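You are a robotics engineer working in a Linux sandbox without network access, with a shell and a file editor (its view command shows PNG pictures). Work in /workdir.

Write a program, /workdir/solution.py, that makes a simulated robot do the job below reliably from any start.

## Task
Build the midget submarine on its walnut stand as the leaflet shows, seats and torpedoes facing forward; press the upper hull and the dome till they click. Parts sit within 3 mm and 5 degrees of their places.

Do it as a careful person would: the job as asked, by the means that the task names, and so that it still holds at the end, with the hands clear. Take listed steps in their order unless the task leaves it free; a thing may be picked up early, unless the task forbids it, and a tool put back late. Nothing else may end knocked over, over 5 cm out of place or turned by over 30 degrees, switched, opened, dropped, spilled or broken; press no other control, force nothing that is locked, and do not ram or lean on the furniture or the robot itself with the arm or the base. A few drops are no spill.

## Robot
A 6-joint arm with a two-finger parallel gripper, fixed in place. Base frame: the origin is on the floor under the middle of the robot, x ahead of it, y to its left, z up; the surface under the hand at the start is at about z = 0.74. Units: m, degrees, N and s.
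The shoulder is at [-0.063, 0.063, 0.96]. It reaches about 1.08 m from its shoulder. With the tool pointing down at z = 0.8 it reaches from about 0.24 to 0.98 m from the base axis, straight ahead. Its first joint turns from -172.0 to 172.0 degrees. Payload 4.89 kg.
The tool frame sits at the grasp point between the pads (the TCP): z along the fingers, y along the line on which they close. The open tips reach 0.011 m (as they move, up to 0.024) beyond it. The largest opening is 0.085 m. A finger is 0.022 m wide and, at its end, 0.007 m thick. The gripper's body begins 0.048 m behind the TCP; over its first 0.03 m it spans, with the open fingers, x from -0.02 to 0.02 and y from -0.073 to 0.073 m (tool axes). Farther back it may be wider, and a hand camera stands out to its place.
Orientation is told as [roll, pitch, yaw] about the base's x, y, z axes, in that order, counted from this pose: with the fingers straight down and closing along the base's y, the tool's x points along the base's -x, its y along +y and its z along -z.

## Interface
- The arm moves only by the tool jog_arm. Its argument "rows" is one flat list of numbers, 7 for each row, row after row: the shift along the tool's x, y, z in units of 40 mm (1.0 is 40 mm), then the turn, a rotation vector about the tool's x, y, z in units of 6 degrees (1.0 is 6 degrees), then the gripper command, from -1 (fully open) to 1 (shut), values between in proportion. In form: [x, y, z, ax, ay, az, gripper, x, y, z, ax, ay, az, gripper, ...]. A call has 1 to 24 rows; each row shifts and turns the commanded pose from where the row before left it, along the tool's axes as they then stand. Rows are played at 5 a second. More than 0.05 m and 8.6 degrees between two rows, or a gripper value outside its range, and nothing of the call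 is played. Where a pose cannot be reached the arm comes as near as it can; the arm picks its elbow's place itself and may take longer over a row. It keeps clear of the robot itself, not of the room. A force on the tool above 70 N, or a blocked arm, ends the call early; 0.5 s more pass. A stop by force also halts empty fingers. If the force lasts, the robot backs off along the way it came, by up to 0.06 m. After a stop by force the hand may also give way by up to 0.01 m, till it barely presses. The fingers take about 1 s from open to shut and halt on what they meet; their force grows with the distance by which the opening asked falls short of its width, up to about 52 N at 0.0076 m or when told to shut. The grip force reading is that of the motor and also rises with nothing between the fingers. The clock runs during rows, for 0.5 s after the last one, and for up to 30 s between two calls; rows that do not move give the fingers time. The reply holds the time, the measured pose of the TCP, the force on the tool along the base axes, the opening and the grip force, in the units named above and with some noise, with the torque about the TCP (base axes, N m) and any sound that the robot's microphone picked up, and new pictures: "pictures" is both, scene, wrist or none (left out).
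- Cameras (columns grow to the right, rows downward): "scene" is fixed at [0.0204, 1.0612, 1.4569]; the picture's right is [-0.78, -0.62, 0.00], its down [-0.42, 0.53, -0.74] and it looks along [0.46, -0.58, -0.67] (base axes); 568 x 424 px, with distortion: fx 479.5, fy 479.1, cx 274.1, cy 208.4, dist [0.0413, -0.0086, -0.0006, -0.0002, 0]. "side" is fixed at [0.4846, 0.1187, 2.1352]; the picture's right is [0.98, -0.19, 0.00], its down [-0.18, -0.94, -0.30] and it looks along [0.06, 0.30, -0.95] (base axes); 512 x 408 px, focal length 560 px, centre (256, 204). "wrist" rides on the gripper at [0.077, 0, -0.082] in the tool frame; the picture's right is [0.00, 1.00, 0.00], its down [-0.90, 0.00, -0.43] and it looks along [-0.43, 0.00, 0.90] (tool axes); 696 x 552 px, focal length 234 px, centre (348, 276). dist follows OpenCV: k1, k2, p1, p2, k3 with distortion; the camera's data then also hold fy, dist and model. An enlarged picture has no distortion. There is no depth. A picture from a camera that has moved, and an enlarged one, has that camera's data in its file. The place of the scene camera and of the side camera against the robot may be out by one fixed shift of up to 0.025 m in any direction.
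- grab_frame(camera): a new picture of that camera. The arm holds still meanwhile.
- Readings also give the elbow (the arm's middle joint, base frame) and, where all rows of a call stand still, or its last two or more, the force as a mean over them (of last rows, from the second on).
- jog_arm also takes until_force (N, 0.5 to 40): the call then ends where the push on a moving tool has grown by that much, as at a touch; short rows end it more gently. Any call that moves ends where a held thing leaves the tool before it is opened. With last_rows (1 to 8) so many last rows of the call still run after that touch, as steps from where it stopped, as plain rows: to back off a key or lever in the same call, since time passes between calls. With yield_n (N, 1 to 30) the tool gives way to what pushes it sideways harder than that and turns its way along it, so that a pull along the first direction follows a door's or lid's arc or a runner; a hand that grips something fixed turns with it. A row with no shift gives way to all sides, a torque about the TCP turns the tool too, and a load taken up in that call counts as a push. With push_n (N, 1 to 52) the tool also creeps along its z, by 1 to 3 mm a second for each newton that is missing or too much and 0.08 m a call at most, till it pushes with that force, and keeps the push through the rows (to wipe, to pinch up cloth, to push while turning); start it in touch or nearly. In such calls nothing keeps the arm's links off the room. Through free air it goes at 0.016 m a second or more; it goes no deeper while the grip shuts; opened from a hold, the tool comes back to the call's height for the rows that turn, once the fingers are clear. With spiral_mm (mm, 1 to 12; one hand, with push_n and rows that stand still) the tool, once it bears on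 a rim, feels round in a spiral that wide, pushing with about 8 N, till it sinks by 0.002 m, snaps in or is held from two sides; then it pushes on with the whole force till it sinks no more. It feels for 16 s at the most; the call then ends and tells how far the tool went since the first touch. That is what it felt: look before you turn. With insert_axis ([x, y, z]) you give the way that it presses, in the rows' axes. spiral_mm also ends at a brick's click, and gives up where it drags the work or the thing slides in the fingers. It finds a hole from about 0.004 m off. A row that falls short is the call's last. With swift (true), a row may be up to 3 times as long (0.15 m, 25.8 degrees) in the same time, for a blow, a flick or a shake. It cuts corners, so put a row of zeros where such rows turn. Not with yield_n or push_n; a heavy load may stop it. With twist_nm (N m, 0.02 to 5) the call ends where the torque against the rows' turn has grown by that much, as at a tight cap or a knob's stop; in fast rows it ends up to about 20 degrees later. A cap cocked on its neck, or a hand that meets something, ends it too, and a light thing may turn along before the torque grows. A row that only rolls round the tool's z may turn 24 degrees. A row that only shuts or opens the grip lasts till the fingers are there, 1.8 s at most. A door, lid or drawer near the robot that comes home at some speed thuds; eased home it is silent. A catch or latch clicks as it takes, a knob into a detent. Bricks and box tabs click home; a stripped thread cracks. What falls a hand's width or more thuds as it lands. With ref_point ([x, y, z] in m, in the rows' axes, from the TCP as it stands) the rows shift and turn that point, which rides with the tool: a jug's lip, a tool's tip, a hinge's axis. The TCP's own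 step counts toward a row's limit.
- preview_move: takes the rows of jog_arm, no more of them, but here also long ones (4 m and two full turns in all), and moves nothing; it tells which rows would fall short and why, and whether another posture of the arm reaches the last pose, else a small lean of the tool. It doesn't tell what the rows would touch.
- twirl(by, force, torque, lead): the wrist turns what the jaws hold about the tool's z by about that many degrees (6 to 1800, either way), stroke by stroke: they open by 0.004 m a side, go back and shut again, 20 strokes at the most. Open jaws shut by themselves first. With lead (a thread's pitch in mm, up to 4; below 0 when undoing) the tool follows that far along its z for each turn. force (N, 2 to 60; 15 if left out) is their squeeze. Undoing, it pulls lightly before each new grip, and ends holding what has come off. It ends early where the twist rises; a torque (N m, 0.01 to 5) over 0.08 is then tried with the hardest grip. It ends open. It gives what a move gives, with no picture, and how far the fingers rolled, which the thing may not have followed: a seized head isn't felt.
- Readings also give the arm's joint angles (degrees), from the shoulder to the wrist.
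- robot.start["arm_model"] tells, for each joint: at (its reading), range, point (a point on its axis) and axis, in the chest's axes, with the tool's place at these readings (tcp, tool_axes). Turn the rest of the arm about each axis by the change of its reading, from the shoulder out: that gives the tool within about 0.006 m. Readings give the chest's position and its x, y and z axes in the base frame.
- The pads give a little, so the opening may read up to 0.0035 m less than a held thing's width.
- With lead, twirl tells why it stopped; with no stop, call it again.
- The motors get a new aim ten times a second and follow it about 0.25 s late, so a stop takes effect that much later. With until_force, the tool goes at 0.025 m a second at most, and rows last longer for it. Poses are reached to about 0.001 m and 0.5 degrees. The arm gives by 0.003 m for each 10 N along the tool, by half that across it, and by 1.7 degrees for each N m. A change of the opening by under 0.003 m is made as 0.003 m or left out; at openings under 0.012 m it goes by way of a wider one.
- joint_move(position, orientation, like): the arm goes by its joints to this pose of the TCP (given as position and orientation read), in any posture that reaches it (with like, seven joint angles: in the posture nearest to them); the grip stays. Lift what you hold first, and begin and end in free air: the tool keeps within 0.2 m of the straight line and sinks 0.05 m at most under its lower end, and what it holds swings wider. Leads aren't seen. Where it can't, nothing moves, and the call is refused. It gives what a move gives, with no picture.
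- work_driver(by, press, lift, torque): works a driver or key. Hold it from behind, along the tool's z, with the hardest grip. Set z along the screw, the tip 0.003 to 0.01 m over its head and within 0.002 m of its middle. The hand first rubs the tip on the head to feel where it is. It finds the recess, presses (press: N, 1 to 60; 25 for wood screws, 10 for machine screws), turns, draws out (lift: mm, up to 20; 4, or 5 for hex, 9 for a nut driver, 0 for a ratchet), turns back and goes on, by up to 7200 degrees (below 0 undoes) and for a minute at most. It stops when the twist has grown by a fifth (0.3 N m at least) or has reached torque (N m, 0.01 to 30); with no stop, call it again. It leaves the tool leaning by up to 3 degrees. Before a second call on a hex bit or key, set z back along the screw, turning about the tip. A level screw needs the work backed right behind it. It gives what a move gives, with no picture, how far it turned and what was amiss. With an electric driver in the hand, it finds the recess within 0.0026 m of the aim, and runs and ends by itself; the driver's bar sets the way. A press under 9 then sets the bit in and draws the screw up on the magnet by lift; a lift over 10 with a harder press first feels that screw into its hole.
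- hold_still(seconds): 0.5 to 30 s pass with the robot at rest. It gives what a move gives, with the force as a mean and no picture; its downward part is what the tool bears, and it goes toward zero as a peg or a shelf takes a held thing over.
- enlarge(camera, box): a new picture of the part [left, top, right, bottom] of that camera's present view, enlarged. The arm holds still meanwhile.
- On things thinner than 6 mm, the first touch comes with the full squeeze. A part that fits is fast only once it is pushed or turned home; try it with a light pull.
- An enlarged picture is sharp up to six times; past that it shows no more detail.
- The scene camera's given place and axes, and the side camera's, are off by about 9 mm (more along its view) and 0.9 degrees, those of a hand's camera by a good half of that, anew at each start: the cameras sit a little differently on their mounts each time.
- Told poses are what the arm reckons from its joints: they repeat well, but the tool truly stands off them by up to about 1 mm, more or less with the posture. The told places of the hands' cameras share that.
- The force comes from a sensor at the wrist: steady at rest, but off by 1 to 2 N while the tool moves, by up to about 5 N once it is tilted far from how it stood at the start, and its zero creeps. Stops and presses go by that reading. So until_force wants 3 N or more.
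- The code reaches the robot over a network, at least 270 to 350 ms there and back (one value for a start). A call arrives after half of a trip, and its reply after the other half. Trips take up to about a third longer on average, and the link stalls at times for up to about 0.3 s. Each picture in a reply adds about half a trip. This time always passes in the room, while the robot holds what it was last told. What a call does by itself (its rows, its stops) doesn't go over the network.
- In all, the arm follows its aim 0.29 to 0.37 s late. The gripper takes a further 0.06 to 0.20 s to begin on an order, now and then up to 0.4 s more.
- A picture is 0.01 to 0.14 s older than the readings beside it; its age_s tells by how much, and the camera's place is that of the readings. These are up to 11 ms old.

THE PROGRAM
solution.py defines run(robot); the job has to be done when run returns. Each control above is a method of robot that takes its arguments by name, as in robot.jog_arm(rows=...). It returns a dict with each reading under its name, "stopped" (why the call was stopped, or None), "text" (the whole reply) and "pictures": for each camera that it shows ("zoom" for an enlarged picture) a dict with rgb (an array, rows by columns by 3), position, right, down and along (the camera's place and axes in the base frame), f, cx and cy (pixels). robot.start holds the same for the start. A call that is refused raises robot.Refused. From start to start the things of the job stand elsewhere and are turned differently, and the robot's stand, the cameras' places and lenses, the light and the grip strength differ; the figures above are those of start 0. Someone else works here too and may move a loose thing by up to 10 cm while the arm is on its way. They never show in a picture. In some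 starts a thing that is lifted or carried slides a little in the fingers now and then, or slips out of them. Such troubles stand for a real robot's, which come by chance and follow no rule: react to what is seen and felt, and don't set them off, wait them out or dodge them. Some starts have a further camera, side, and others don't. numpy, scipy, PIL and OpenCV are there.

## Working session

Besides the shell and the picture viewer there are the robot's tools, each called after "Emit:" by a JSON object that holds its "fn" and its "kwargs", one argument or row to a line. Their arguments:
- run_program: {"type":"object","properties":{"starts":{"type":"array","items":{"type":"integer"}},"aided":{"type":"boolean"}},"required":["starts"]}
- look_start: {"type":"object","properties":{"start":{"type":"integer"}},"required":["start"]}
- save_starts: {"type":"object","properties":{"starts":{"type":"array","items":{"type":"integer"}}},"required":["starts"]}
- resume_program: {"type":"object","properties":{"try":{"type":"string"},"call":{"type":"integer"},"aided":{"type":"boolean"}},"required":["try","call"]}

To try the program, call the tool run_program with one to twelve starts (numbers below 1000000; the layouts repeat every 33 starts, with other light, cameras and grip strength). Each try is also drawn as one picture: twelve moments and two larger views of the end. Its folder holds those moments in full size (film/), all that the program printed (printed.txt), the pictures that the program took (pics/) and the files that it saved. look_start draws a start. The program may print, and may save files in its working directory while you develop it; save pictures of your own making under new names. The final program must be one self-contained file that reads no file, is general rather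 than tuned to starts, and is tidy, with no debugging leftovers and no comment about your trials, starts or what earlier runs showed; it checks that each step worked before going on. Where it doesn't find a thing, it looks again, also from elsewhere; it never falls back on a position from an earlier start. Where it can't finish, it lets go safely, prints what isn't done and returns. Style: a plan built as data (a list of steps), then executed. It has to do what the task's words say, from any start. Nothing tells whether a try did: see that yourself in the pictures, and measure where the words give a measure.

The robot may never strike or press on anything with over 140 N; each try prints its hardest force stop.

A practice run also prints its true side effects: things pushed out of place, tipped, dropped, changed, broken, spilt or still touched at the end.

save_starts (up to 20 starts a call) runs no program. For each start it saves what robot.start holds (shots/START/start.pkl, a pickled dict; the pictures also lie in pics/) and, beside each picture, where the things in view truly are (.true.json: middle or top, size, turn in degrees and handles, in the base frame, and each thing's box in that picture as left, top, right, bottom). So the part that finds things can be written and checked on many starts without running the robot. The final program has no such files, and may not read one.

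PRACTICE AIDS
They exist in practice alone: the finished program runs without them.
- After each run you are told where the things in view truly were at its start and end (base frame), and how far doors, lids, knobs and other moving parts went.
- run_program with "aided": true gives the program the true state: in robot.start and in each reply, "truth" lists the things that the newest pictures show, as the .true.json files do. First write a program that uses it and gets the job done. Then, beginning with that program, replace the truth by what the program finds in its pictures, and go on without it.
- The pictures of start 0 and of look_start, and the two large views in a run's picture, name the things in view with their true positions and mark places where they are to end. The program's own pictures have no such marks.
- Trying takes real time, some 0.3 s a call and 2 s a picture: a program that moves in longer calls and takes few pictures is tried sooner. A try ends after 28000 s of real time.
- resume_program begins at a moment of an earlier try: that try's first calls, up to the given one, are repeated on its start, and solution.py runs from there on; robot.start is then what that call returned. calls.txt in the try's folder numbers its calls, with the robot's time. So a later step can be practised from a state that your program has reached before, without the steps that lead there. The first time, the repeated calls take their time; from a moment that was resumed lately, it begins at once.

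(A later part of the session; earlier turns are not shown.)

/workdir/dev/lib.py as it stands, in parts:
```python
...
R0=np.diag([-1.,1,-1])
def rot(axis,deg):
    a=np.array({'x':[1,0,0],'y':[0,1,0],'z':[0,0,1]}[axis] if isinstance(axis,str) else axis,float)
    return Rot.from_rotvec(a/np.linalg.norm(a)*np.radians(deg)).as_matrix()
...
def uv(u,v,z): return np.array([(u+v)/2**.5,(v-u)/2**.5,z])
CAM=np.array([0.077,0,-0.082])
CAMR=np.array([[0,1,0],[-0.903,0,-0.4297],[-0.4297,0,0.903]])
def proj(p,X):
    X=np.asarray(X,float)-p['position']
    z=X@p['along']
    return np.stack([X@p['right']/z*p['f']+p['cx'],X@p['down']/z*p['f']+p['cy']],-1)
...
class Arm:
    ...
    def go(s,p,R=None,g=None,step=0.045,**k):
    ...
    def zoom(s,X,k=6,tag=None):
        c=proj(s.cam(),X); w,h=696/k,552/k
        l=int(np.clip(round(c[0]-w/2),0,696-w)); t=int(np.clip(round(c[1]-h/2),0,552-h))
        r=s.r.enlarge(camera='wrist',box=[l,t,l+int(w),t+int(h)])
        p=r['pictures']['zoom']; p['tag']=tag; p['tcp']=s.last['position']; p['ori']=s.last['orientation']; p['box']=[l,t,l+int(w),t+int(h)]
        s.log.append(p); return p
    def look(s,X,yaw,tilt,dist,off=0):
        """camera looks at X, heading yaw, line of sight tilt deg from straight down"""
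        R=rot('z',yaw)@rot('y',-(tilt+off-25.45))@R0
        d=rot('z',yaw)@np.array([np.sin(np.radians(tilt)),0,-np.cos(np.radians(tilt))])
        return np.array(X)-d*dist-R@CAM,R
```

View /tmp/a.png

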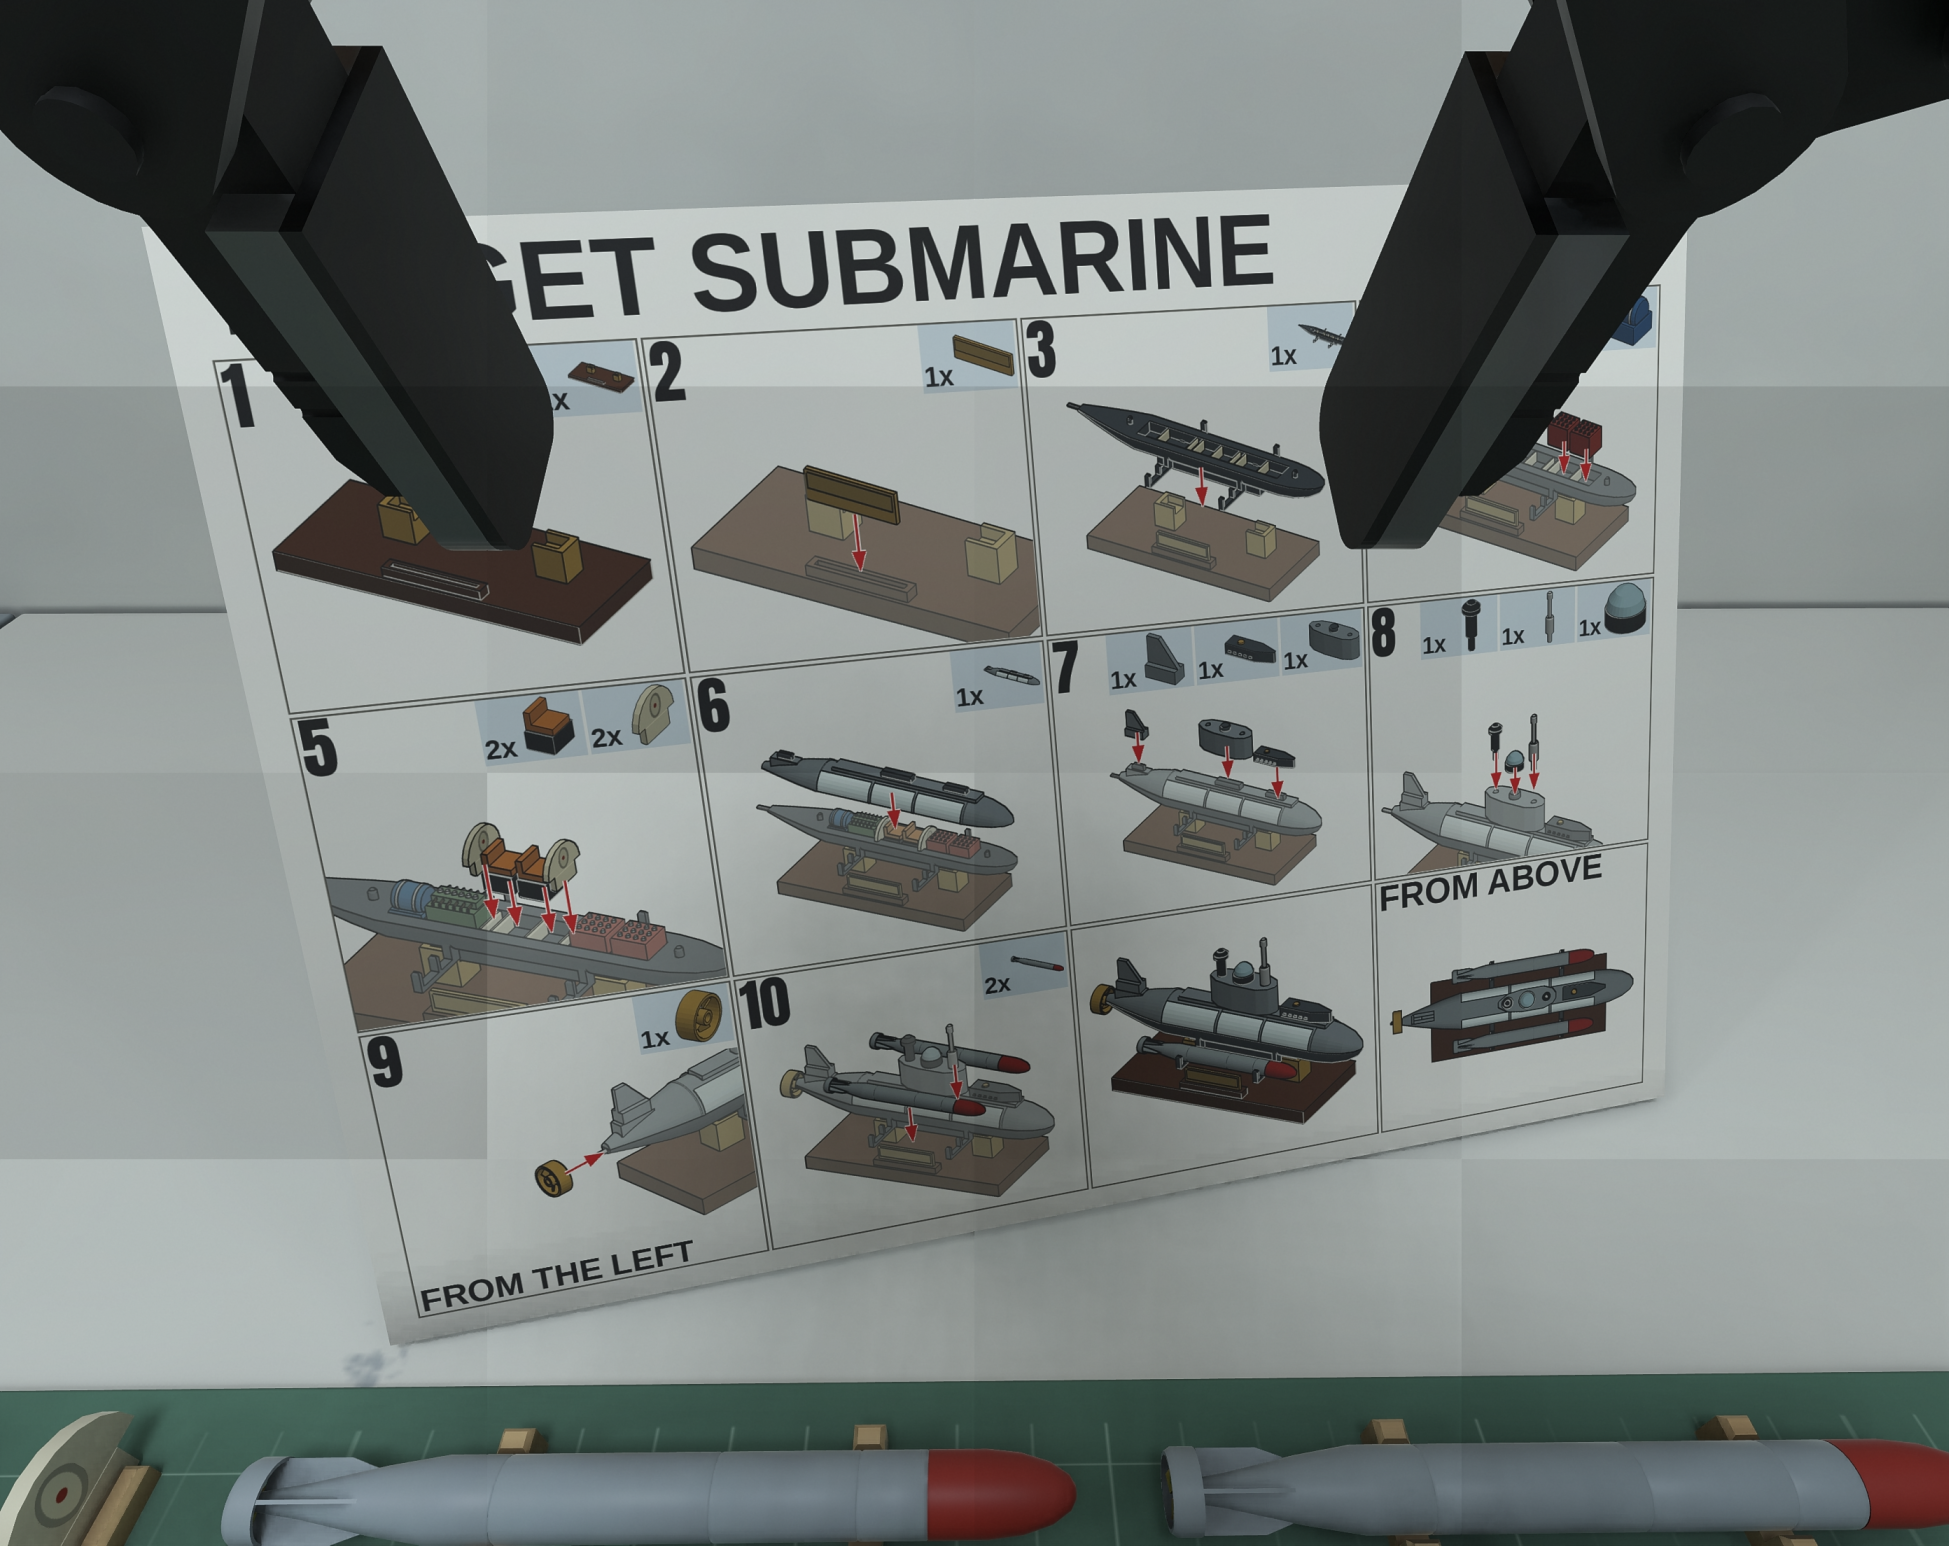

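```bash
cd /workdir
python3 - <<'E'
import json,pickle,cv2,numpy as np
for i in [5,9]:
    d=json.load(open(f'/workdir/shots/{i}/pics/000_scene.true.json'))
    for k,v in d.items():
        if isinstance(v,list):
            for x in v:
                c=x['centre'];print(i,x['name'],round((c[0]-c[1])/2**.5,3),round((c[0]+c[1])/2**.5,3),x['yaw']+45)
E
which gcc g++ cc; python3 -c "import numba" ; pip list 2>/dev/null
```

```text
5 lower hull -0.183 0.614 0.0
5 blue electric motor -0.279 0.877 -44.0
5 green diesel engine -0.362 0.737 -85.0
5 cream bulkhead -0.245 0.877 0.0
5 crew seat -0.17 0.736 -47.0
5 red battery bank -0.218 0.725 -111.0
5 cream bulkhead -0.315 0.877 0.0
5 crew seat -0.227 0.824 18.0
5 red battery bank -0.28 0.735 -110.0
5 conning tower 0.274 0.677 0.0
5 silver periscope 0.3 0.802 0.0
5 black air mast 0.373 0.661 78.0
5 bow casing 0.337 0.87 102.0
5 tail fin 0.184 0.778 156.0
5 ring propeller 0.228 0.73 -12.0
5 red-nosed torpedo -0.101 0.878 0.0
9 lower hull -0.133 0.665 0.0
9 blue electric motor -0.195 0.761 -89.0
9 green diesel engine -0.175 0.852 191.0
9 cream bulkhead -0.194 0.927 0.0
9 crew seat -0.126 0.833 157.0
9 red battery bank -0.121 0.756 189.0
9 cream bulkhead -0.265 0.927 0.0
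9 crew seat -0.23 0.878 -131.0
9 red battery bank -0.3 0.824 88.0
9 conning tower 0.416 0.754 -96.0
9 silver periscope 0.35 0.852 0.0
9 black air mast 0.251 0.868 80.0
9 bow casing 0.247 0.737 -2.0
9 tail fin 0.325 0.739 89.0
9 ring propeller 0.136 0.731 86.0
9 red-nosed torpedo -0.052 0.927 0.0which: no gcc in (/usr/local/sbin:/usr/local/bin:/usr/sbin:/usr/bin:/sbin:/bin)
which: no g++ in (/usr/local/sbin:/usr/local/bin:/usr/sbin:/usr/bin:/sbin:/bin)
which: no cc in (/usr/local/sbin:/usr/local/bin:/usr/sbin:/usr/bin:/sbin:/bin)
Traceback (most recent call last):
  File "<string>", line 1, in <module>
    import numba
ModuleNotFoundError: No module named 'numba'
```

```bash
cd /workdir; cat > solution.py <<'E'
import sys; sys.path.insert(0,'/workdir/dev')
from lib import *
import cv2
def run(robot):
    a=Arm(robot)
    a.go([*a.p[:2],1.0])
    # calibration views of one patch of the mat
    X=uv(0.06,0.72,0.75)
    for yaw,tilt,d in [(45,0,.2),(45,25,.2),(45,45,.2),(-45,45,.2),(-45,25,.2),(-45,0,.2),(-110,25,.2),(45,25,.3),(135,25,.2),(135,45,.2),(135,0,.2),(200,25,.2)]:
        a.go(*a.look(X,yaw,tilt,d)); a.go(a.p); a.zoom(X,2,'cal'); a.zoom(X,6,'cal6')
    for v in [0.66,0.78,0.9]:
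        us=np.arange(-0.28,0.45,0.12)
        for u in us if v!=0.78 else us[::-1]:
            X=uv(u,v,0.75)
            a.go(*a.look(X,45,0,.2,off=25.45)); a.go(a.p); a.zoom(X,3,'top')
    pickle.dump(a.log,open('log.pkl','wb'))
E
```

```text
(no output)
```

Emit:
{"fn": "run_program", "kwargs": {
  "starts": [9]
}}

```text
start 9: the program ran to its end; ended at 137 s after 112 calls; force stops 0; side effects: none; picture: runs/005_start9/film.png
truly, at the start (base frame, m): lower hull middle [0.376, 0.564, 0.77], turned -45.0 degrees; blue electric motor middle [0.4, 0.676, 0.764], turned -134.0 degrees; green diesel engine middle [0.479, 0.726, 0.764], turned 146.0 degrees; cream bulkhead middle [0.518, 0.793, 0.766], turned -45.0 degrees; crew seat middle [0.5, 0.678, 0.764], turned 112.0 degrees; red battery bank middle [0.449, 0.62, 0.762], turned 144.0 degrees; cream bulkhead middle [0.468, 0.843, 0.766], turned -45.0 degrees; crew seat middle [0.458, 0.783, 0.764], turned -176.0 degrees; red battery bank middle [0.371, 0.795, 0.762], turned 43.0 degrees; conning tower middle [0.827, 0.239, 0.769], turned -141.0 degrees; silver periscope middle [0.85, 0.355, 0.785], turned -45.0 degrees; black air mast middle [0.791, 0.436, 0.772], turned 35.0 degrees; bow casing middle [0.696, 0.346, 0.756], turned -47.0 degrees; tail fin middle [0.752, 0.293, 0.767], turned 44.0 degrees; ring propeller middle [0.613, 0.421, 0.764], turned 41.0 degrees; red-nosed torpedo middle [0.619, 0.692, 0.765], turned -45.0 degrees
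truly, at the end (base frame, m): lower hull middle [0.376, 0.564, 0.77], turned -45.0 degrees; blue electric motor middle [0.4, 0.676, 0.764], turned -134.0 degrees; green diesel engine middle [0.479, 0.726, 0.764], turned 146.0 degrees; cream bulkhead middle [0.518, 0.793, 0.766], turned -45.0 degrees; crew seat middle [0.5, 0.678, 0.764], turned 112.0 degrees; red battery bank middle [0.449, 0.62, 0.762], turned 144.0 degrees; cream bulkhead middle [0.468, 0.843, 0.766], turned -45.0 degrees; crew seat middle [0.458, 0.783, 0.764], turned -176.0 degrees; red battery bank middle [0.371, 0.795, 0.762], turned 43.0 degrees; conning tower middle [0.827, 0.239, 0.769], turned -141.0 degrees; silver periscope middle [0.85, 0.355, 0.785], turned -45.0 degrees; black air mast middle [0.791, 0.436, 0.772], turned 35.0 degrees; bow casing middle [0.696, 0.346, 0.756], turned -47.0 degrees; tail fin middle [0.752, 0.293, 0.767], turned 44.0 degrees; ring propeller middle [0.613, 0.421, 0.764], turned 41.0 degrees; red-nosed torpedo middle [0.619, 0.692, 0.765], turned -45.0 degrees
```

```bash
cd /workdir; cat > dev/tools.py <<'E'
import sys; sys.path.insert(0,'/workdir/dev')
from lib import *
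import cv2
def sheet(ims,cols,fn,scale=1.0,labels=None):
    ims=[cv2.resize(np.ascontiguousarray(i),None,fx=scale,fy=scale,interpolation=cv2.INTER_AREA if scale<1 else cv2.INTER_CUBIC) for i in ims]
    h=max(i.shape[0] for i in ims); w=max(i.shape[1] for i in ims)
    rows=(len(ims)+cols-1)//cols
    out=np.zeros((rows*h,cols*w,3),'u1')
    for k,i in enumerate(ims):
        if i.ndim==2: i=np.dstack([i]*3)
        i=i.copy()
        cv2.putText(i,str(labels[k] if labels else k),(3,16),0,.55,(255,255,0),1)
        out[k//cols*h:k//cols*h+i.shape[0],k%cols*w:k%cols*w+i.shape[1]]=i
    cv2.imwrite(fn,out[...,::-1])
E
python3 - <<'E'
import sys; sys.path.insert(0,'/workdir/dev')
from tools import *
L=pickle.load(open('/workdir/runs/005_start9/log.pkl','rb'))
T=[p for p in L if p['tag']=='top']
u,v=np.meshgrid(np.arange(-0.34,0.49,0.00042),np.arange(0.98,0.58,-0.00042))
X=np.moveaxis(uv(u,v,0*u+0.765),0,-1)
out=np.zeros(u.shape+(3,),'u1');best=np.full(u.shape,9.)
for p in T:
    q=proj(p,X).astype('f4'); d=np.linalg.norm(X[...,:2]-p['position'][:2],axis=-1)
    m=(d<best)&(q[...,0]>0)&(q[...,0]<695)&(q[...,1]>0)&(q[...,1]<551)
    out[m]=cv2.remap(p['rgb'],q[...,0],q[...,1],cv2.INTER_LINEAR)[m];best[m]=d[m]
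cv2.imwrite('/tmp/a.png',out[...,::-1])
sheet([L[i]['rgb'] for i in (0,1,4,5)],2,'/tmp/b.png')
E
```

```text
(no output)
```

View /tmp/a.png

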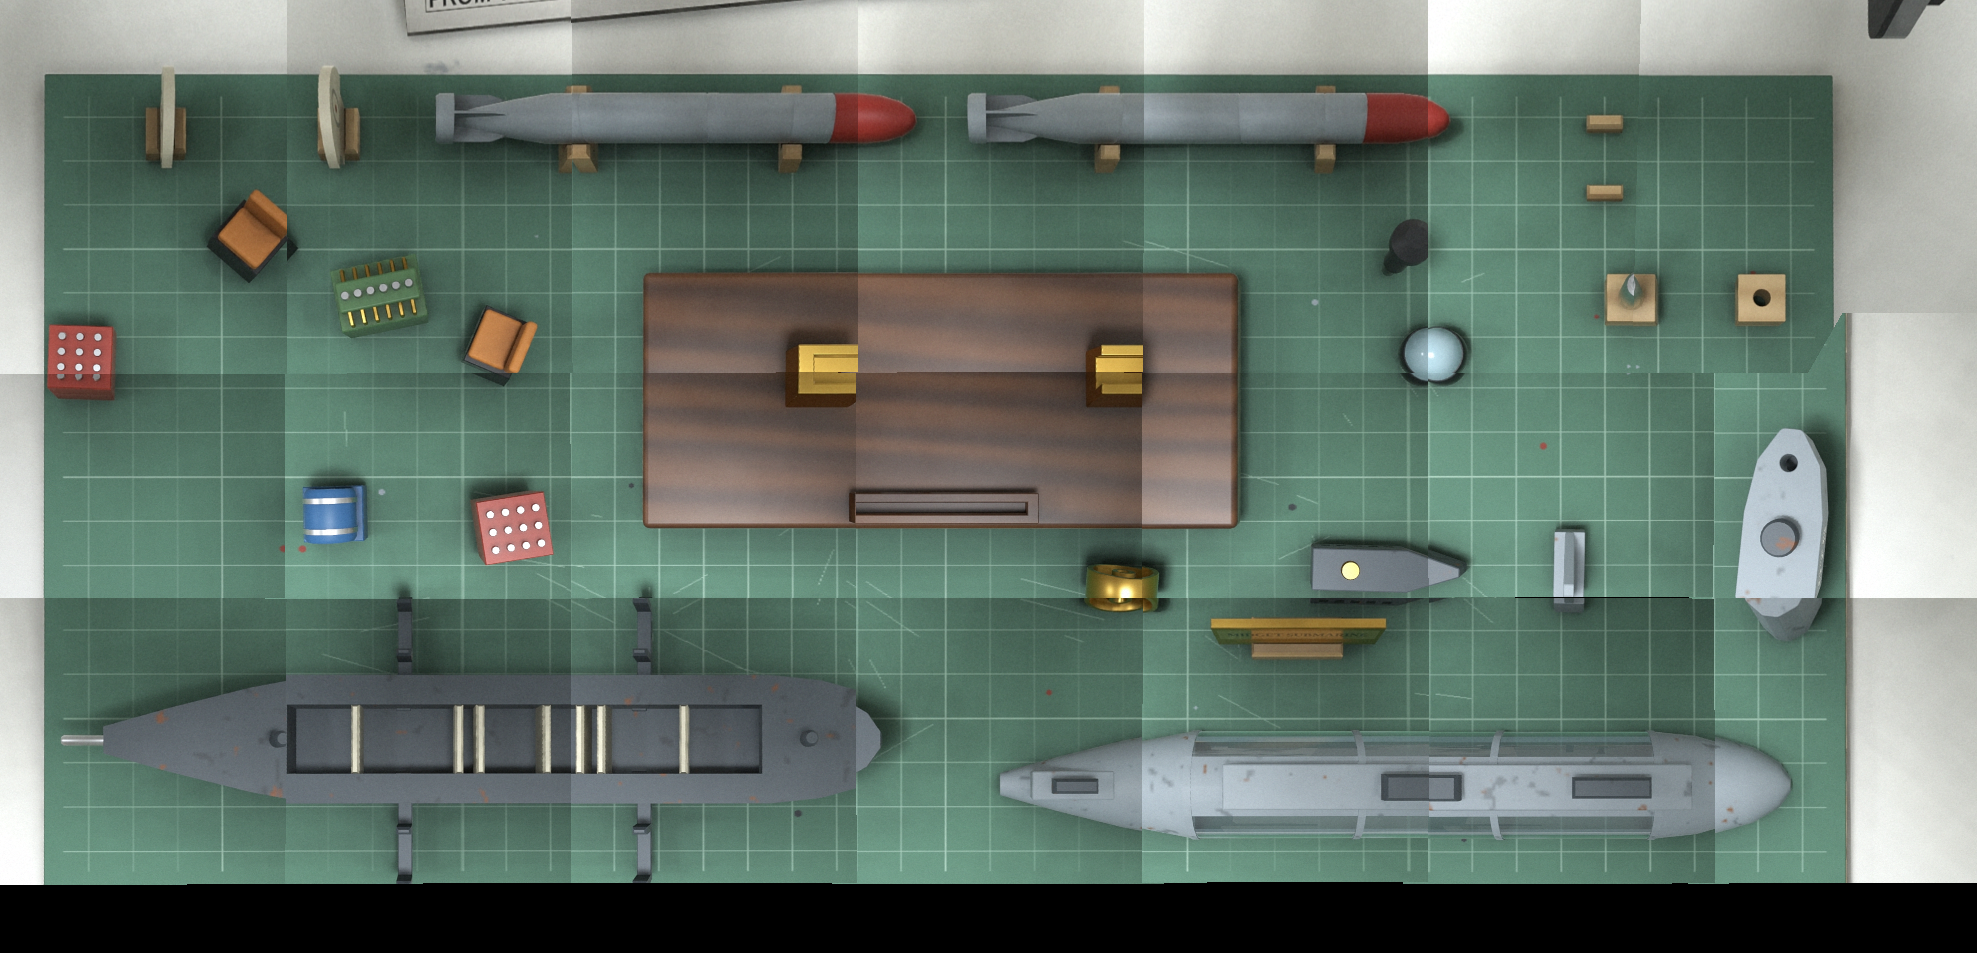

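View /tmp/b.png

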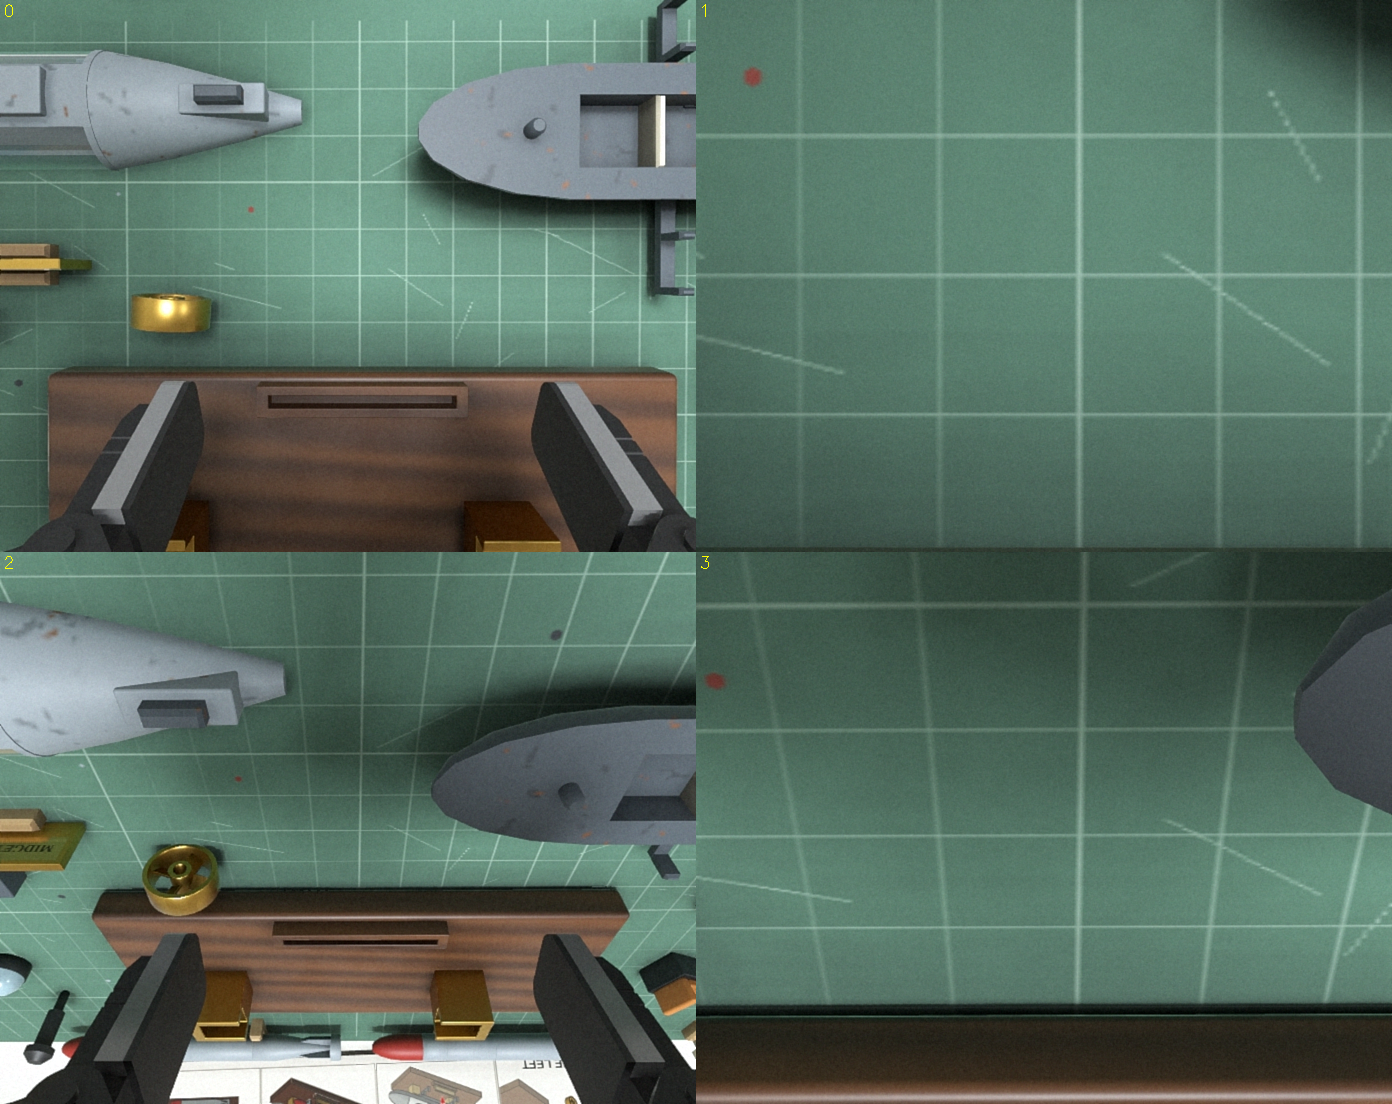

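```bash
cd /workdir; cat > dev/cal.py <<'E'
from tools import *
from scipy.optimize import least_squares
from scipy.ndimage import map_coordinates
W=rot('z',-45)   # work frame -> base
def campose(p,d=None,e=None):
    """camera->work (R,t mm); d = hand-eye delta (rotvec rad, t mm) in the camera frame"""
    R=W.T@np.array([p['right'],p['down'],p['along']]).T; U,_,V=np.linalg.svd(R); R=U@V
    t=W.T@np.array(p['position'])*1000
    for x in (d,e):
        if x is not None: t=t+R@x[3:6]; R=R@Rot.from_rotvec(x[:3]).as_matrix()
    return R,t
def pj(p,Rt,X):
    Y=(X-Rt[1])@Rt[0]
    return Y[...,:2]/Y[...,2:]*p['f']+[p['cx']-.5,p['cy']-.5]
def gridpts(nu=40,nv=18):
    P=[];D=[];I=[]
    for i in range(-19,20):
        for s in np.arange(-165,166,10.): P.append([i*20,s,0]);D.append([0,1,0]);I.append(i+19)
    for j in range(-8,9):
        for s in np.arange(-385,386,10.): P.append([s,j*20,0]);D.append([1,0,0]);I.append(39+j+8)
    return np.array(P,float),np.array(D,float),np.array(I)
GP,GD,GI=gridpts()
def matw(m,P):
    return P@rot('z',m[3]).T+m[:3]
def ridges(p,Rt,m,rng):
    X=matw(m,GP); q=pj(p,Rt,X); Y=(X-Rt[1])@Rt[0]
    ok=(Y[:,2]>30)&(Y[:,2]<420)&(q[:,0]>15)&(q[:,0]<680)&(q[:,1]>15)&(q[:,1]<536)
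    idx=np.nonzero(ok)[0]
    if 'gray' not in p:
        p['gray']=cv2.GaussianBlur(np.log(p['rgb'].astype('f4').mean(2)+8),(0,0),.7)
        c=cv2.blur(p['rgb'].astype('f4'),(5,5)); p['green']=((c[...,1]-c[...,0])/(c.sum(2)+20)>0.04).astype('f4')
    N=np.cross(GD[idx],[0,0,1]); s=np.arange(-rng-2,rng+2.01,.1); a=np.arange(-3,3.1,.5)
    S=GP[idx][:,None,None]+N[:,None,None]*s[None,:,None,None]+GD[idx][:,None,None]*a[None,None,:,None]
    Q=pj(p,Rt,matw(m,S)).astype('f4').reshape(len(idx),-1,2)
    V=cv2.remap(p['gray'],Q[...,0],Q[...,1],cv2.INTER_LINEAR).reshape(len(idx),len(s),-1).mean(2)
    G=cv2.remap(p['green'],Q[...,0],Q[...,1],cv2.INTER_LINEAR).mean(1)
    from scipy.ndimage import gaussian_filter1d as g1
    V=g1(V,3,axis=1); r=V[:,20:-20]-np.maximum(V[:,5:-35],V[:,35:-5]); r2=V[:,20:-20]-(V[:,5:-35]+V[:,35:-5])/2
    k=np.clip(r2.argmax(1),1,r.shape[1]-2); n=np.arange(len(k))
    sub=(r2[n,k-1]-r2[n,k+1])/(2*(r2[n,k-1]-2*r2[n,k]+r2[n,k+1])-1e-9)
    off=s[20:-20][k]+np.clip(sub,-1,1)*.1
    good=(r[n,k]>0.03)&(G>.95)
    return idx[good],pj(p,Rt,matw(m,GP[idx]+N*off[:,None]))[good]
def resid(p,Rt,m,idx,q,lines=None):
    d=np.c_[(q-[p['cx']-.5,p['cy']-.5])/p['f'],np.ones(len(q))]@Rt[0].T
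    X=Rt[1]+d*((m[2]-Rt[1][2])/d[:,2:]); X=(X-m[:3])@rot('z',m[3])
    r=((X-GP[idx])*np.abs(np.cross(GD[idx],[0,0,1]))).sum(1)
    return r if lines is None else r-lines[GI[idx]]
def calib(L,m,d=np.zeros(6),rngs=(9,6,3,1.5),lines=None,verbose=True):
    x=np.r_[d,m]
    for rng in rngs:
        M=[ridges(p,campose(p,x[:6]),x[6:],rng) for p in L]
        f=lambda x:np.concatenate([resid(p,campose(p,x[:6]),x[6:],*a,lines) for p,a in zip(L,M)])
        o=least_squares(f,x,loss='cauchy',f_scale=rng/6,x_scale=[.005]*3+[1]*6+[.1]); x=o.x
        if verbose: print(rng,np.round(np.degrees(x[:3]),3),np.round(x[3:],2),len(o.fun),np.median(np.abs(o.fun)).round(3))
    return x[:6],x[6:],M
E
cat > /tmp/t.py <<'E'
import sys; sys.path.insert(0,'/workdir/dev')
from cal import *
L=pickle.load(open('/workdir/runs/005_start9/log.pkl','rb'))
L=[p for p in L if p['tag'] in('top','cal')]
d,m,M=calib(L[12:],np.array([70.,777,750,0]),rngs=(9,))
d,m,M=calib(L,m*[1,1,0,1]+[0,0,750,0])
r=np.concatenate([resid(p,campose(p,d),m,*a) for p,a in zip(L,M)]); I=np.concatenate([GI[a[0]] for a in M])
lines=np.array([np.median(r[I==i]) if (I==i).any() else 0 for i in range(56)]); print(lines.round(2))
d,m,M=calib(L,m,d,(1.5,),lines)
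for p,a in zip(L,M):
    R,t=campose(p,d)
    o=least_squares(lambda e:np.r_[resid(p,(R,t+e),m,*a,lines)],np.zeros(3),loss='cauchy',f_scale=.2)
    print(p['tag'],p['ori'],len(a[0]),o.x.round(2),np.median(np.abs(o.fun)).round(3))
E
python3 /tmp/t.py
```

```text
9 [-0.514 -0.135 -0.001] [ 6.1540e+01 -1.0100e+01  3.6150e+01  1.3880e+01  7.8835e+02  7.1439e+02
 -1.0000e-02] 2060 0.12
9 [-0.166 -0.222 -0.039] [  4.86   6.58  -1.4   10.94 786.07 755.31  -0.  ] 4362 0.346
6 [-0.472 -0.237 -0.046] [ 5.1300e+00  5.7700e+00 -1.7300e+00  1.0720e+01  7.8624e+02  7.5544e+02
 -1.0000e-02] 5212 0.29
3 [-0.552 -0.2   -0.024] [ 5.0600e+00  5.1900e+00 -4.5000e-01  1.0640e+01  7.8652e+02  7.5393e+02
 -1.0000e-02] 5313 0.209
1.5 [-0.563 -0.197 -0.02 ] [ 5.0900e+00  5.0000e+00  1.9000e-01  1.0590e+01  7.8665e+02  7.5325e+02
 -1.0000e-02] 4795 0.165
[ 0.    0.    0.    0.18  0.24  0.31  0.32  0.   -0.49 -0.45 -0.35  0.13
 -0.2  -0.14 -0.09 -0.01  0.05 -0.02  0.05  0.08  0.1   0.08  0.08  0.02
  0.11  0.05  0.26 -0.3  -0.34 -0.27 -0.26  0.14 -0.15 -0.13 -0.14 -0.1
 -0.04 -0.01  0.06  0.03  0.05  0.02 -0.16 -0.03 -0.01 -0.01  0.1  -0.14
  0.06  0.05  0.05  0.06 -0.14  0.05  0.07  0.08]
1.5 [-0.575 -0.174 -0.005] [ 5.0400e+00  4.9300e+00  2.7000e-01  1.0540e+01  7.8665e+02  7.5318e+02
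 -1.0000e-02] 4746 0.105
cal [-0.1, 25.5, 44.9] 215 [-0.01 -0.19  3.95] 0.046
cal [0.2, 0.4, 44.9] 269 [-0.06  0.03 -0.1 ] 0.043
cal [0.3, -19.5, 44.8] 178 [-0.05  1.45 -3.34] 0.03
cal [0.1, -19.6, -45.0] 193 [ 1.46  0.08 -3.27] 0.036
cal [-0.1, 0.5, -44.9] 225 [0.09 0.02 0.09] 0.043
cal [0.3, 25.6, -44.8] 196 [-0.06  0.28  4.2 ] 0.053
cal [-0.2, 0.5, -110.1] 2 [ 0.    6.52 13.45] 0.0
cal [0.3, 0.4, 44.8] 569 [ 0.03 -0.14  0.06] 0.069
cal [-0.1, 0.1, 134.9] 248 [0.09 0.08 0.4 ] 0.066
cal [-0.3, -19.7, 135.1] 185 [-0.78  0.16 -2.76] 0.083
cal [-0.1, 25.2, 134.7] 162 [ 0.27 -0.07  4.23] 0.058
cal [0.0, 0.4, -160.1] 2 [ 0.26  0.56 -0.68] 0.0
top [0.3, 0.1, 45.0] 89 [-0.11  0.16 -0.39] 0.021
top [0.1, -0.1, 45.0] 70 [ 0.14 -0.1  -0.07] 0.039
top [0.1, -0.1, 45.0] 93 [ 0.24 -0.12 -0.19] 0.022
top [0.1, -0.1, 45.0] 155 [-0.1  -0.   -0.22] 0.025
top [0.1, -0.1, 45.0] 112 [-0.06  0.07  0.12] 0.036
top [0.1, -0.1, 45.0] 130 [-0.16  0.25 -0.13] 0.021
top [0.1, -0.1, 45.0] 40 [-0.02  0.21 -0.15] 0.025
top [0.1, -0.1, 45.0] 47 [ 0.04  0.21 -0.24] 0.009
top [0.1, -0.1, 45.0] 182 [ 0.09 -0.17 -0.18] 0.019
top [0.1, -0.1, 45.0] 109 [ 0.04  0.11 -0.09] 0.017
top [0.1, -0.1, 45.0] 25 [-0.17 -0.1  -0.28] 0.013
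top [0.1, -0.1, 45.0] 77 [ 0.07 -0.01  0.04] 0.021
top [0.1, -0.2, 45.0] 163 [0.1  0.01 0.01] 0.024
top [0.1, -0.1, 45.0] 119 [-0.02  0.1  -0.22] 0.017
top [0.1, -0.2, 45.0] 105 [ 0.01  0.04 -0.12] 0.024
top [0.1, -0.1, 45.0] 154 [-0.02  0.1  -0.02] 0.023
top [0.1, -0.1, 45.0] 137 [-0.11 -0.07 -0.12] 0.02
top [0.1, -0.1, 45.0] 112 [-0.01  0.11 -0.22] 0.026
top [0.1, -0.1, 45.0] 143 [-0.11 -0.02  0.06] 0.02
top [0.1, -0.1, 45.0] 176 [ 0.03  0.01 -0.14] 0.023
top [0.1, -0.4, 45.1] 64 [-0.03  0.08  0.06] 0.011
```

```bash
cd /workdir; cat > /tmp/t.py <<'E'
import sys; sys.path.insert(0,'/workdir/dev')
from cal import *
np.set_printoptions(suppress=True,linewidth=150)
L=pickle.load(open('/workdir/runs/005_start9/log.pkl','rb'))
L=[p for p in L if p['tag'] in('top','cal')]
d=np.array([-.01,-.003,0,-5,-4,-4.]); m=np.array([60.6,776.6,753,0])
d,m,M=calib(L,m,d,(6,3,1.5))
r=np.concatenate([resid(p,campose(p,d),m,*a) for p,a in zip(L,M)]); I=np.concatenate([GI[a[0]] for a in M])
lines=np.array([np.median(r[I==i]) if (I==i).any() else 0 for i in range(56)]); print(lines.round(2))
d,m,M=calib(L,m,d,(1.5,),lines)
for p,a in list(zip(L,M))[:14]:
    R,t=campose(p,d)
    o=least_squares(lambda e:np.r_[resid(p,(R,t+e),m,*a,lines)],np.zeros(3),loss='cauchy',f_scale=.2)
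    print(p['tag'],p['ori'],len(a[0]),o.x.round(2),np.median(np.abs(o.fun)).round(3))
u,v=np.meshgrid(np.arange(-420,420,.45),np.arange(200,-200,-.45))
X=matw(m,np.stack([u,v,0*u],-1))
out=np.zeros(u.shape+(3,),'u1');best=np.full(u.shape,9999.)
for p in L[12:]:
    Rt=campose(p,d); q=pj(p,Rt,X).astype('f4'); dd=np.linalg.norm(X[...,:2]-Rt[1][:2],axis=-1)
    k=(dd<best)&(q[...,0]>0)&(q[...,0]<695)&(q[...,1]>0)&(q[...,1]<551)
    out[k]=cv2.remap(p['rgb'],q[...,0],q[...,1],cv2.INTER_LINEAR)[k];best[k]=dd[k]
for a in range(-400,401,100): cv2.line(out,(int((a+420)/.45),0),(int((a+420)/.45),30),(255,0,0),1)
for a in range(-200,201,20): cv2.line(out,(0,int((200-a)/.45)),(30,int((200-a)/.45)),(255,0,0),1)
cv2.imwrite('/tmp/a.png',out[...,::-1])
E
python3 /tmp/t.py
```

```text
6 [-0.589 -0.213 -0.02 ] [ -4.75  -5.22  -1.93  60.5  776.59 750.82  -0.01] 5392 0.116
3 [-0.587 -0.219 -0.022] [ -4.73  -5.22  -1.9   60.51 776.58 750.8   -0.01] 5751 0.115
1.5 [-0.584 -0.221 -0.025] [ -4.73  -5.23  -1.85  60.52 776.59 750.77  -0.01] 5844 0.112
[ 0.    0.18  0.23  0.28  0.31  0.   -0.48 -0.45 -0.35  0.18 -0.17 -0.07 -0.12 -0.05 -0.01 -0.05 -0.03 -0.01  0.    0.04  0.06  0.1   0.17  0.25
  0.25 -0.42 -0.35 -0.29 -0.23  0.17 -0.17 -0.05 -0.15 -0.12 -0.05 -0.01  0.04  0.07  0.    0.06  0.06  0.03 -0.18  0.01  0.02  0.03  0.06 -0.14
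  0.05  0.04  0.04  0.07 -0.13  0.05  0.05  0.07]
1.5 [-0.585 -0.203 -0.012] [ -4.79  -5.24  -1.85  60.5  776.58 750.75  -0.01] 5844 0.077
cal [-0.1, 25.5, 44.9] 283 [ 0.01 -0.07 -0.07] 0.03
cal [0.2, 0.4, 44.9] 268 [-0.06  0.06 -0.12] 0.031
cal [0.3, -19.5, 44.8] 310 [-0.02  0.02  0.01] 0.035
cal [0.1, -19.6, -45.0] 304 [ 0.04 -0.01 -0.17] 0.041
cal [-0.1, 0.5, -44.9] 226 [ 0.05 -0.05  0.09] 0.033
cal [0.3, 25.6, -44.8] 219 [-0.04  0.22  0.18] 0.031
cal [-0.2, 0.5, -110.1] 224 [0.37 0.1  0.26] 0.045
cal [0.3, 0.4, 44.8] 571 [ 0.   -0.11  0.01] 0.064
cal [-0.1, 0.1, 134.9] 276 [-0.03  0.13  0.37] 0.034
cal [-0.3, -19.7, 135.1] 331 [0.49 0.18 0.23] 0.065
cal [-0.1, 25.2, 134.7] 214 [0.04 0.02 0.07] 0.033
cal [0.0, 0.4, -160.1] 246 [ 0.1  -0.02  0.28] 0.045
top [0.3, 0.1, 45.0] 89 [-0.08  0.17 -0.33] 0.02
top [0.1, -0.1, 45.0] 70 [ 0.17 -0.11 -0.  ] 0.039
```

View /tmp/a.png

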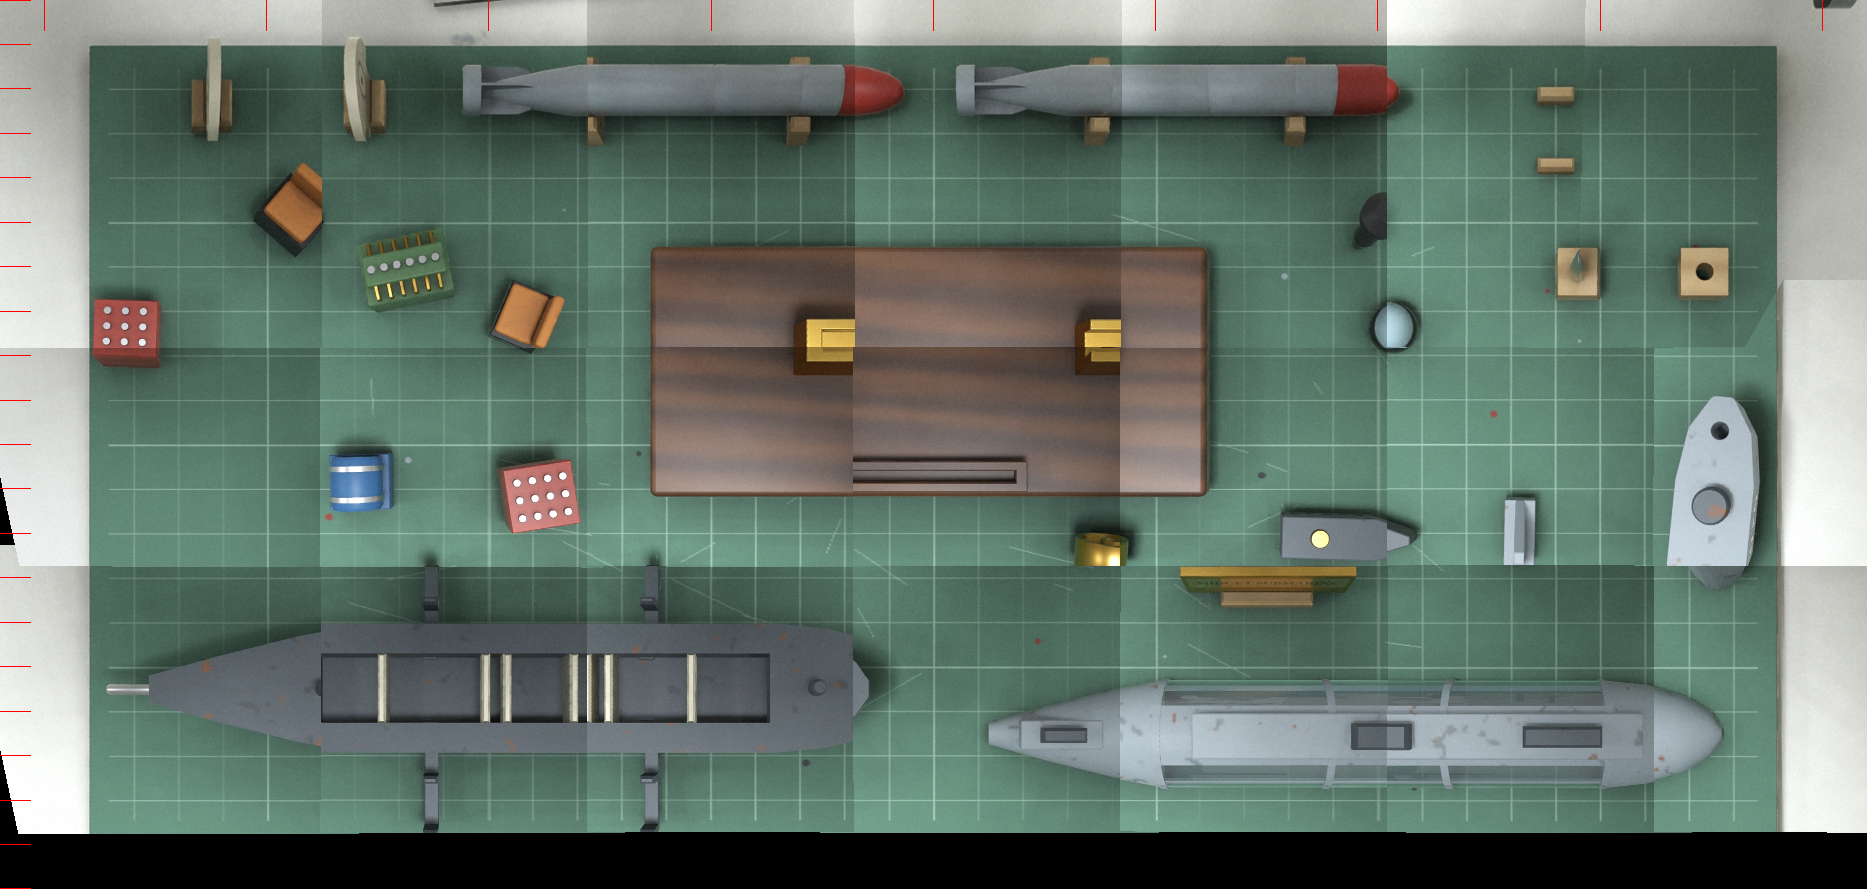

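```bash
cd /workdir; cat > solution.py <<'E'
import sys; sys.path.insert(0,'/workdir/dev')
from lib import *
import lib
lib.CAM[:]=lib.CAM+CAMR.T@np.array([-4.79,-5.24,-1.85])/1000
T=dict(motor=(-255.5,-15.6,14),battery=(-181.5,-20.6,12),seat=(-186.5,56.4,14),engine=(-235.5,75.4,14),bulk=(-254.5,150.4,16),
 torpa=(-175,150,15),torpb=(-50,150,15),pa=(-42,45,25),slot=(15,-15,15),pb=(88,45,25),mast=(190.5,91.4,22),dome=(208,53,10),peri=(289.5,75.4,35),
 tower=(355.5,-22.6,19),fin=(264.5,-37.6,17),casing=(186.5,-39.6,6),plate=(150,-57,10),prop=(75.5,-45.6,14),
 up4=(310,-130,15),up3=(230,-130,20),up2=(150,-130,20),up1=(70,-130,15),lo4=(-60,-111,25),lo3=(-140,-111,25),lo2=(-220,-111,25),lo1=(-315,-111,25))
def run(robot):
    a=Arm(robot)
    a.go([*a.p[:2],1.0])
    items=list(T.items())
    for yaw,tilt in [(-45,58),(45,0),(45,65),(135,58),(212,50)]:
        for n,(u,v,z) in items:
            X=uv((u+60.5)/1e3,(v+776.6)/1e3,0.7507+z/1e3)
            if yaw>200 and (v>40 and u<200): continue
            if yaw in(-45,135) and n in('up2','up3','torpb'): continue
            big=n[:2] in('up','lo','to','sl','pl','pe')
            p,R=a.look(X,yaw,tilt,.2 if tilt else .17,off=(15 if v<100 else 0) if tilt else 25.45)
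            a.go(p,R); a.go(a.p)
            a.zoom(X,4.5 if big else 6,n)
        items=items[::-1]
        a.go([*a.p[:2],1.0],rot('z',yaw)@R0); a.go(uv(0.06,0.7,1.0))
    pickle.dump(a.log,open('log.pkl','wb'))
E
```

```text
(no output)
```

Emit:
{"fn": "run_program", "kwargs": {
  "starts": [9]
}}

```text
start 9: the program ran to its end; ended at 405 s after 359 calls; force stops 0; side effects: none; picture: runs/006_start9/film.png
truly, at the start (base frame, m): lower hull middle [0.376, 0.564, 0.77], turned -45.0 degrees; blue electric motor middle [0.4, 0.676, 0.764], turned -134.0 degrees; green diesel engine middle [0.479, 0.726, 0.764], turned 146.0 degrees; cream bulkhead middle [0.518, 0.793, 0.766], turned -45.0 degrees; crew seat middle [0.5, 0.678, 0.764], turned 112.0 degrees; red battery bank middle [0.449, 0.62, 0.762], turned 144.0 degrees; cream bulkhead middle [0.468, 0.843, 0.766], turned -45.0 degrees; crew seat middle [0.458, 0.783, 0.764], turned -176.0 degrees; red battery bank middle [0.371, 0.795, 0.762], turned 43.0 degrees; conning tower middle [0.827, 0.239, 0.769], turned -141.0 degrees; silver periscope middle [0.85, 0.355, 0.785], turned -45.0 degrees; black air mast middle [0.791, 0.436, 0.772], turned 35.0 degrees; bow casing middle [0.696, 0.346, 0.756], turned -47.0 degrees; tail fin middle [0.752, 0.293, 0.767], turned 44.0 degrees; ring propeller middle [0.613, 0.421, 0.764], turned 41.0 degrees; red-nosed torpedo middle [0.619, 0.692, 0.765], turned -45.0 degrees
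truly, at the end (base frame, m): lower hull middle [0.376, 0.564, 0.77], turned -45.0 degrees; blue electric motor middle [0.4, 0.676, 0.764], turned -134.0 degrees; green diesel engine middle [0.479, 0.726, 0.764], turned 146.0 degrees; cream bulkhead middle [0.518, 0.793, 0.766], turned -45.0 degrees; crew seat middle [0.5, 0.678, 0.764], turned 112.0 degrees; red battery bank middle [0.449, 0.62, 0.762], turned 144.0 degrees; cream bulkhead middle [0.468, 0.843, 0.766], turned -45.0 degrees; crew seat middle [0.458, 0.783, 0.764], turned -176.0 degrees; red battery bank middle [0.371, 0.795, 0.762], turned 43.0 degrees; conning tower middle [0.827, 0.239, 0.769], turned -141.0 degrees; silver periscope middle [0.85, 0.355, 0.785], turned -45.0 degrees; black air mast middle [0.791, 0.436, 0.772], turned 35.0 degrees; bow casing middle [0.696, 0.346, 0.756], turned -47.0 degrees; tail fin middle [0.752, 0.293, 0.767], turned 44.0 degrees; ring propeller middle [0.613, 0.421, 0.764], turned 41.0 degrees; red-nosed torpedo middle [0.619, 0.692, 0.765], turned -45.0 degrees
```

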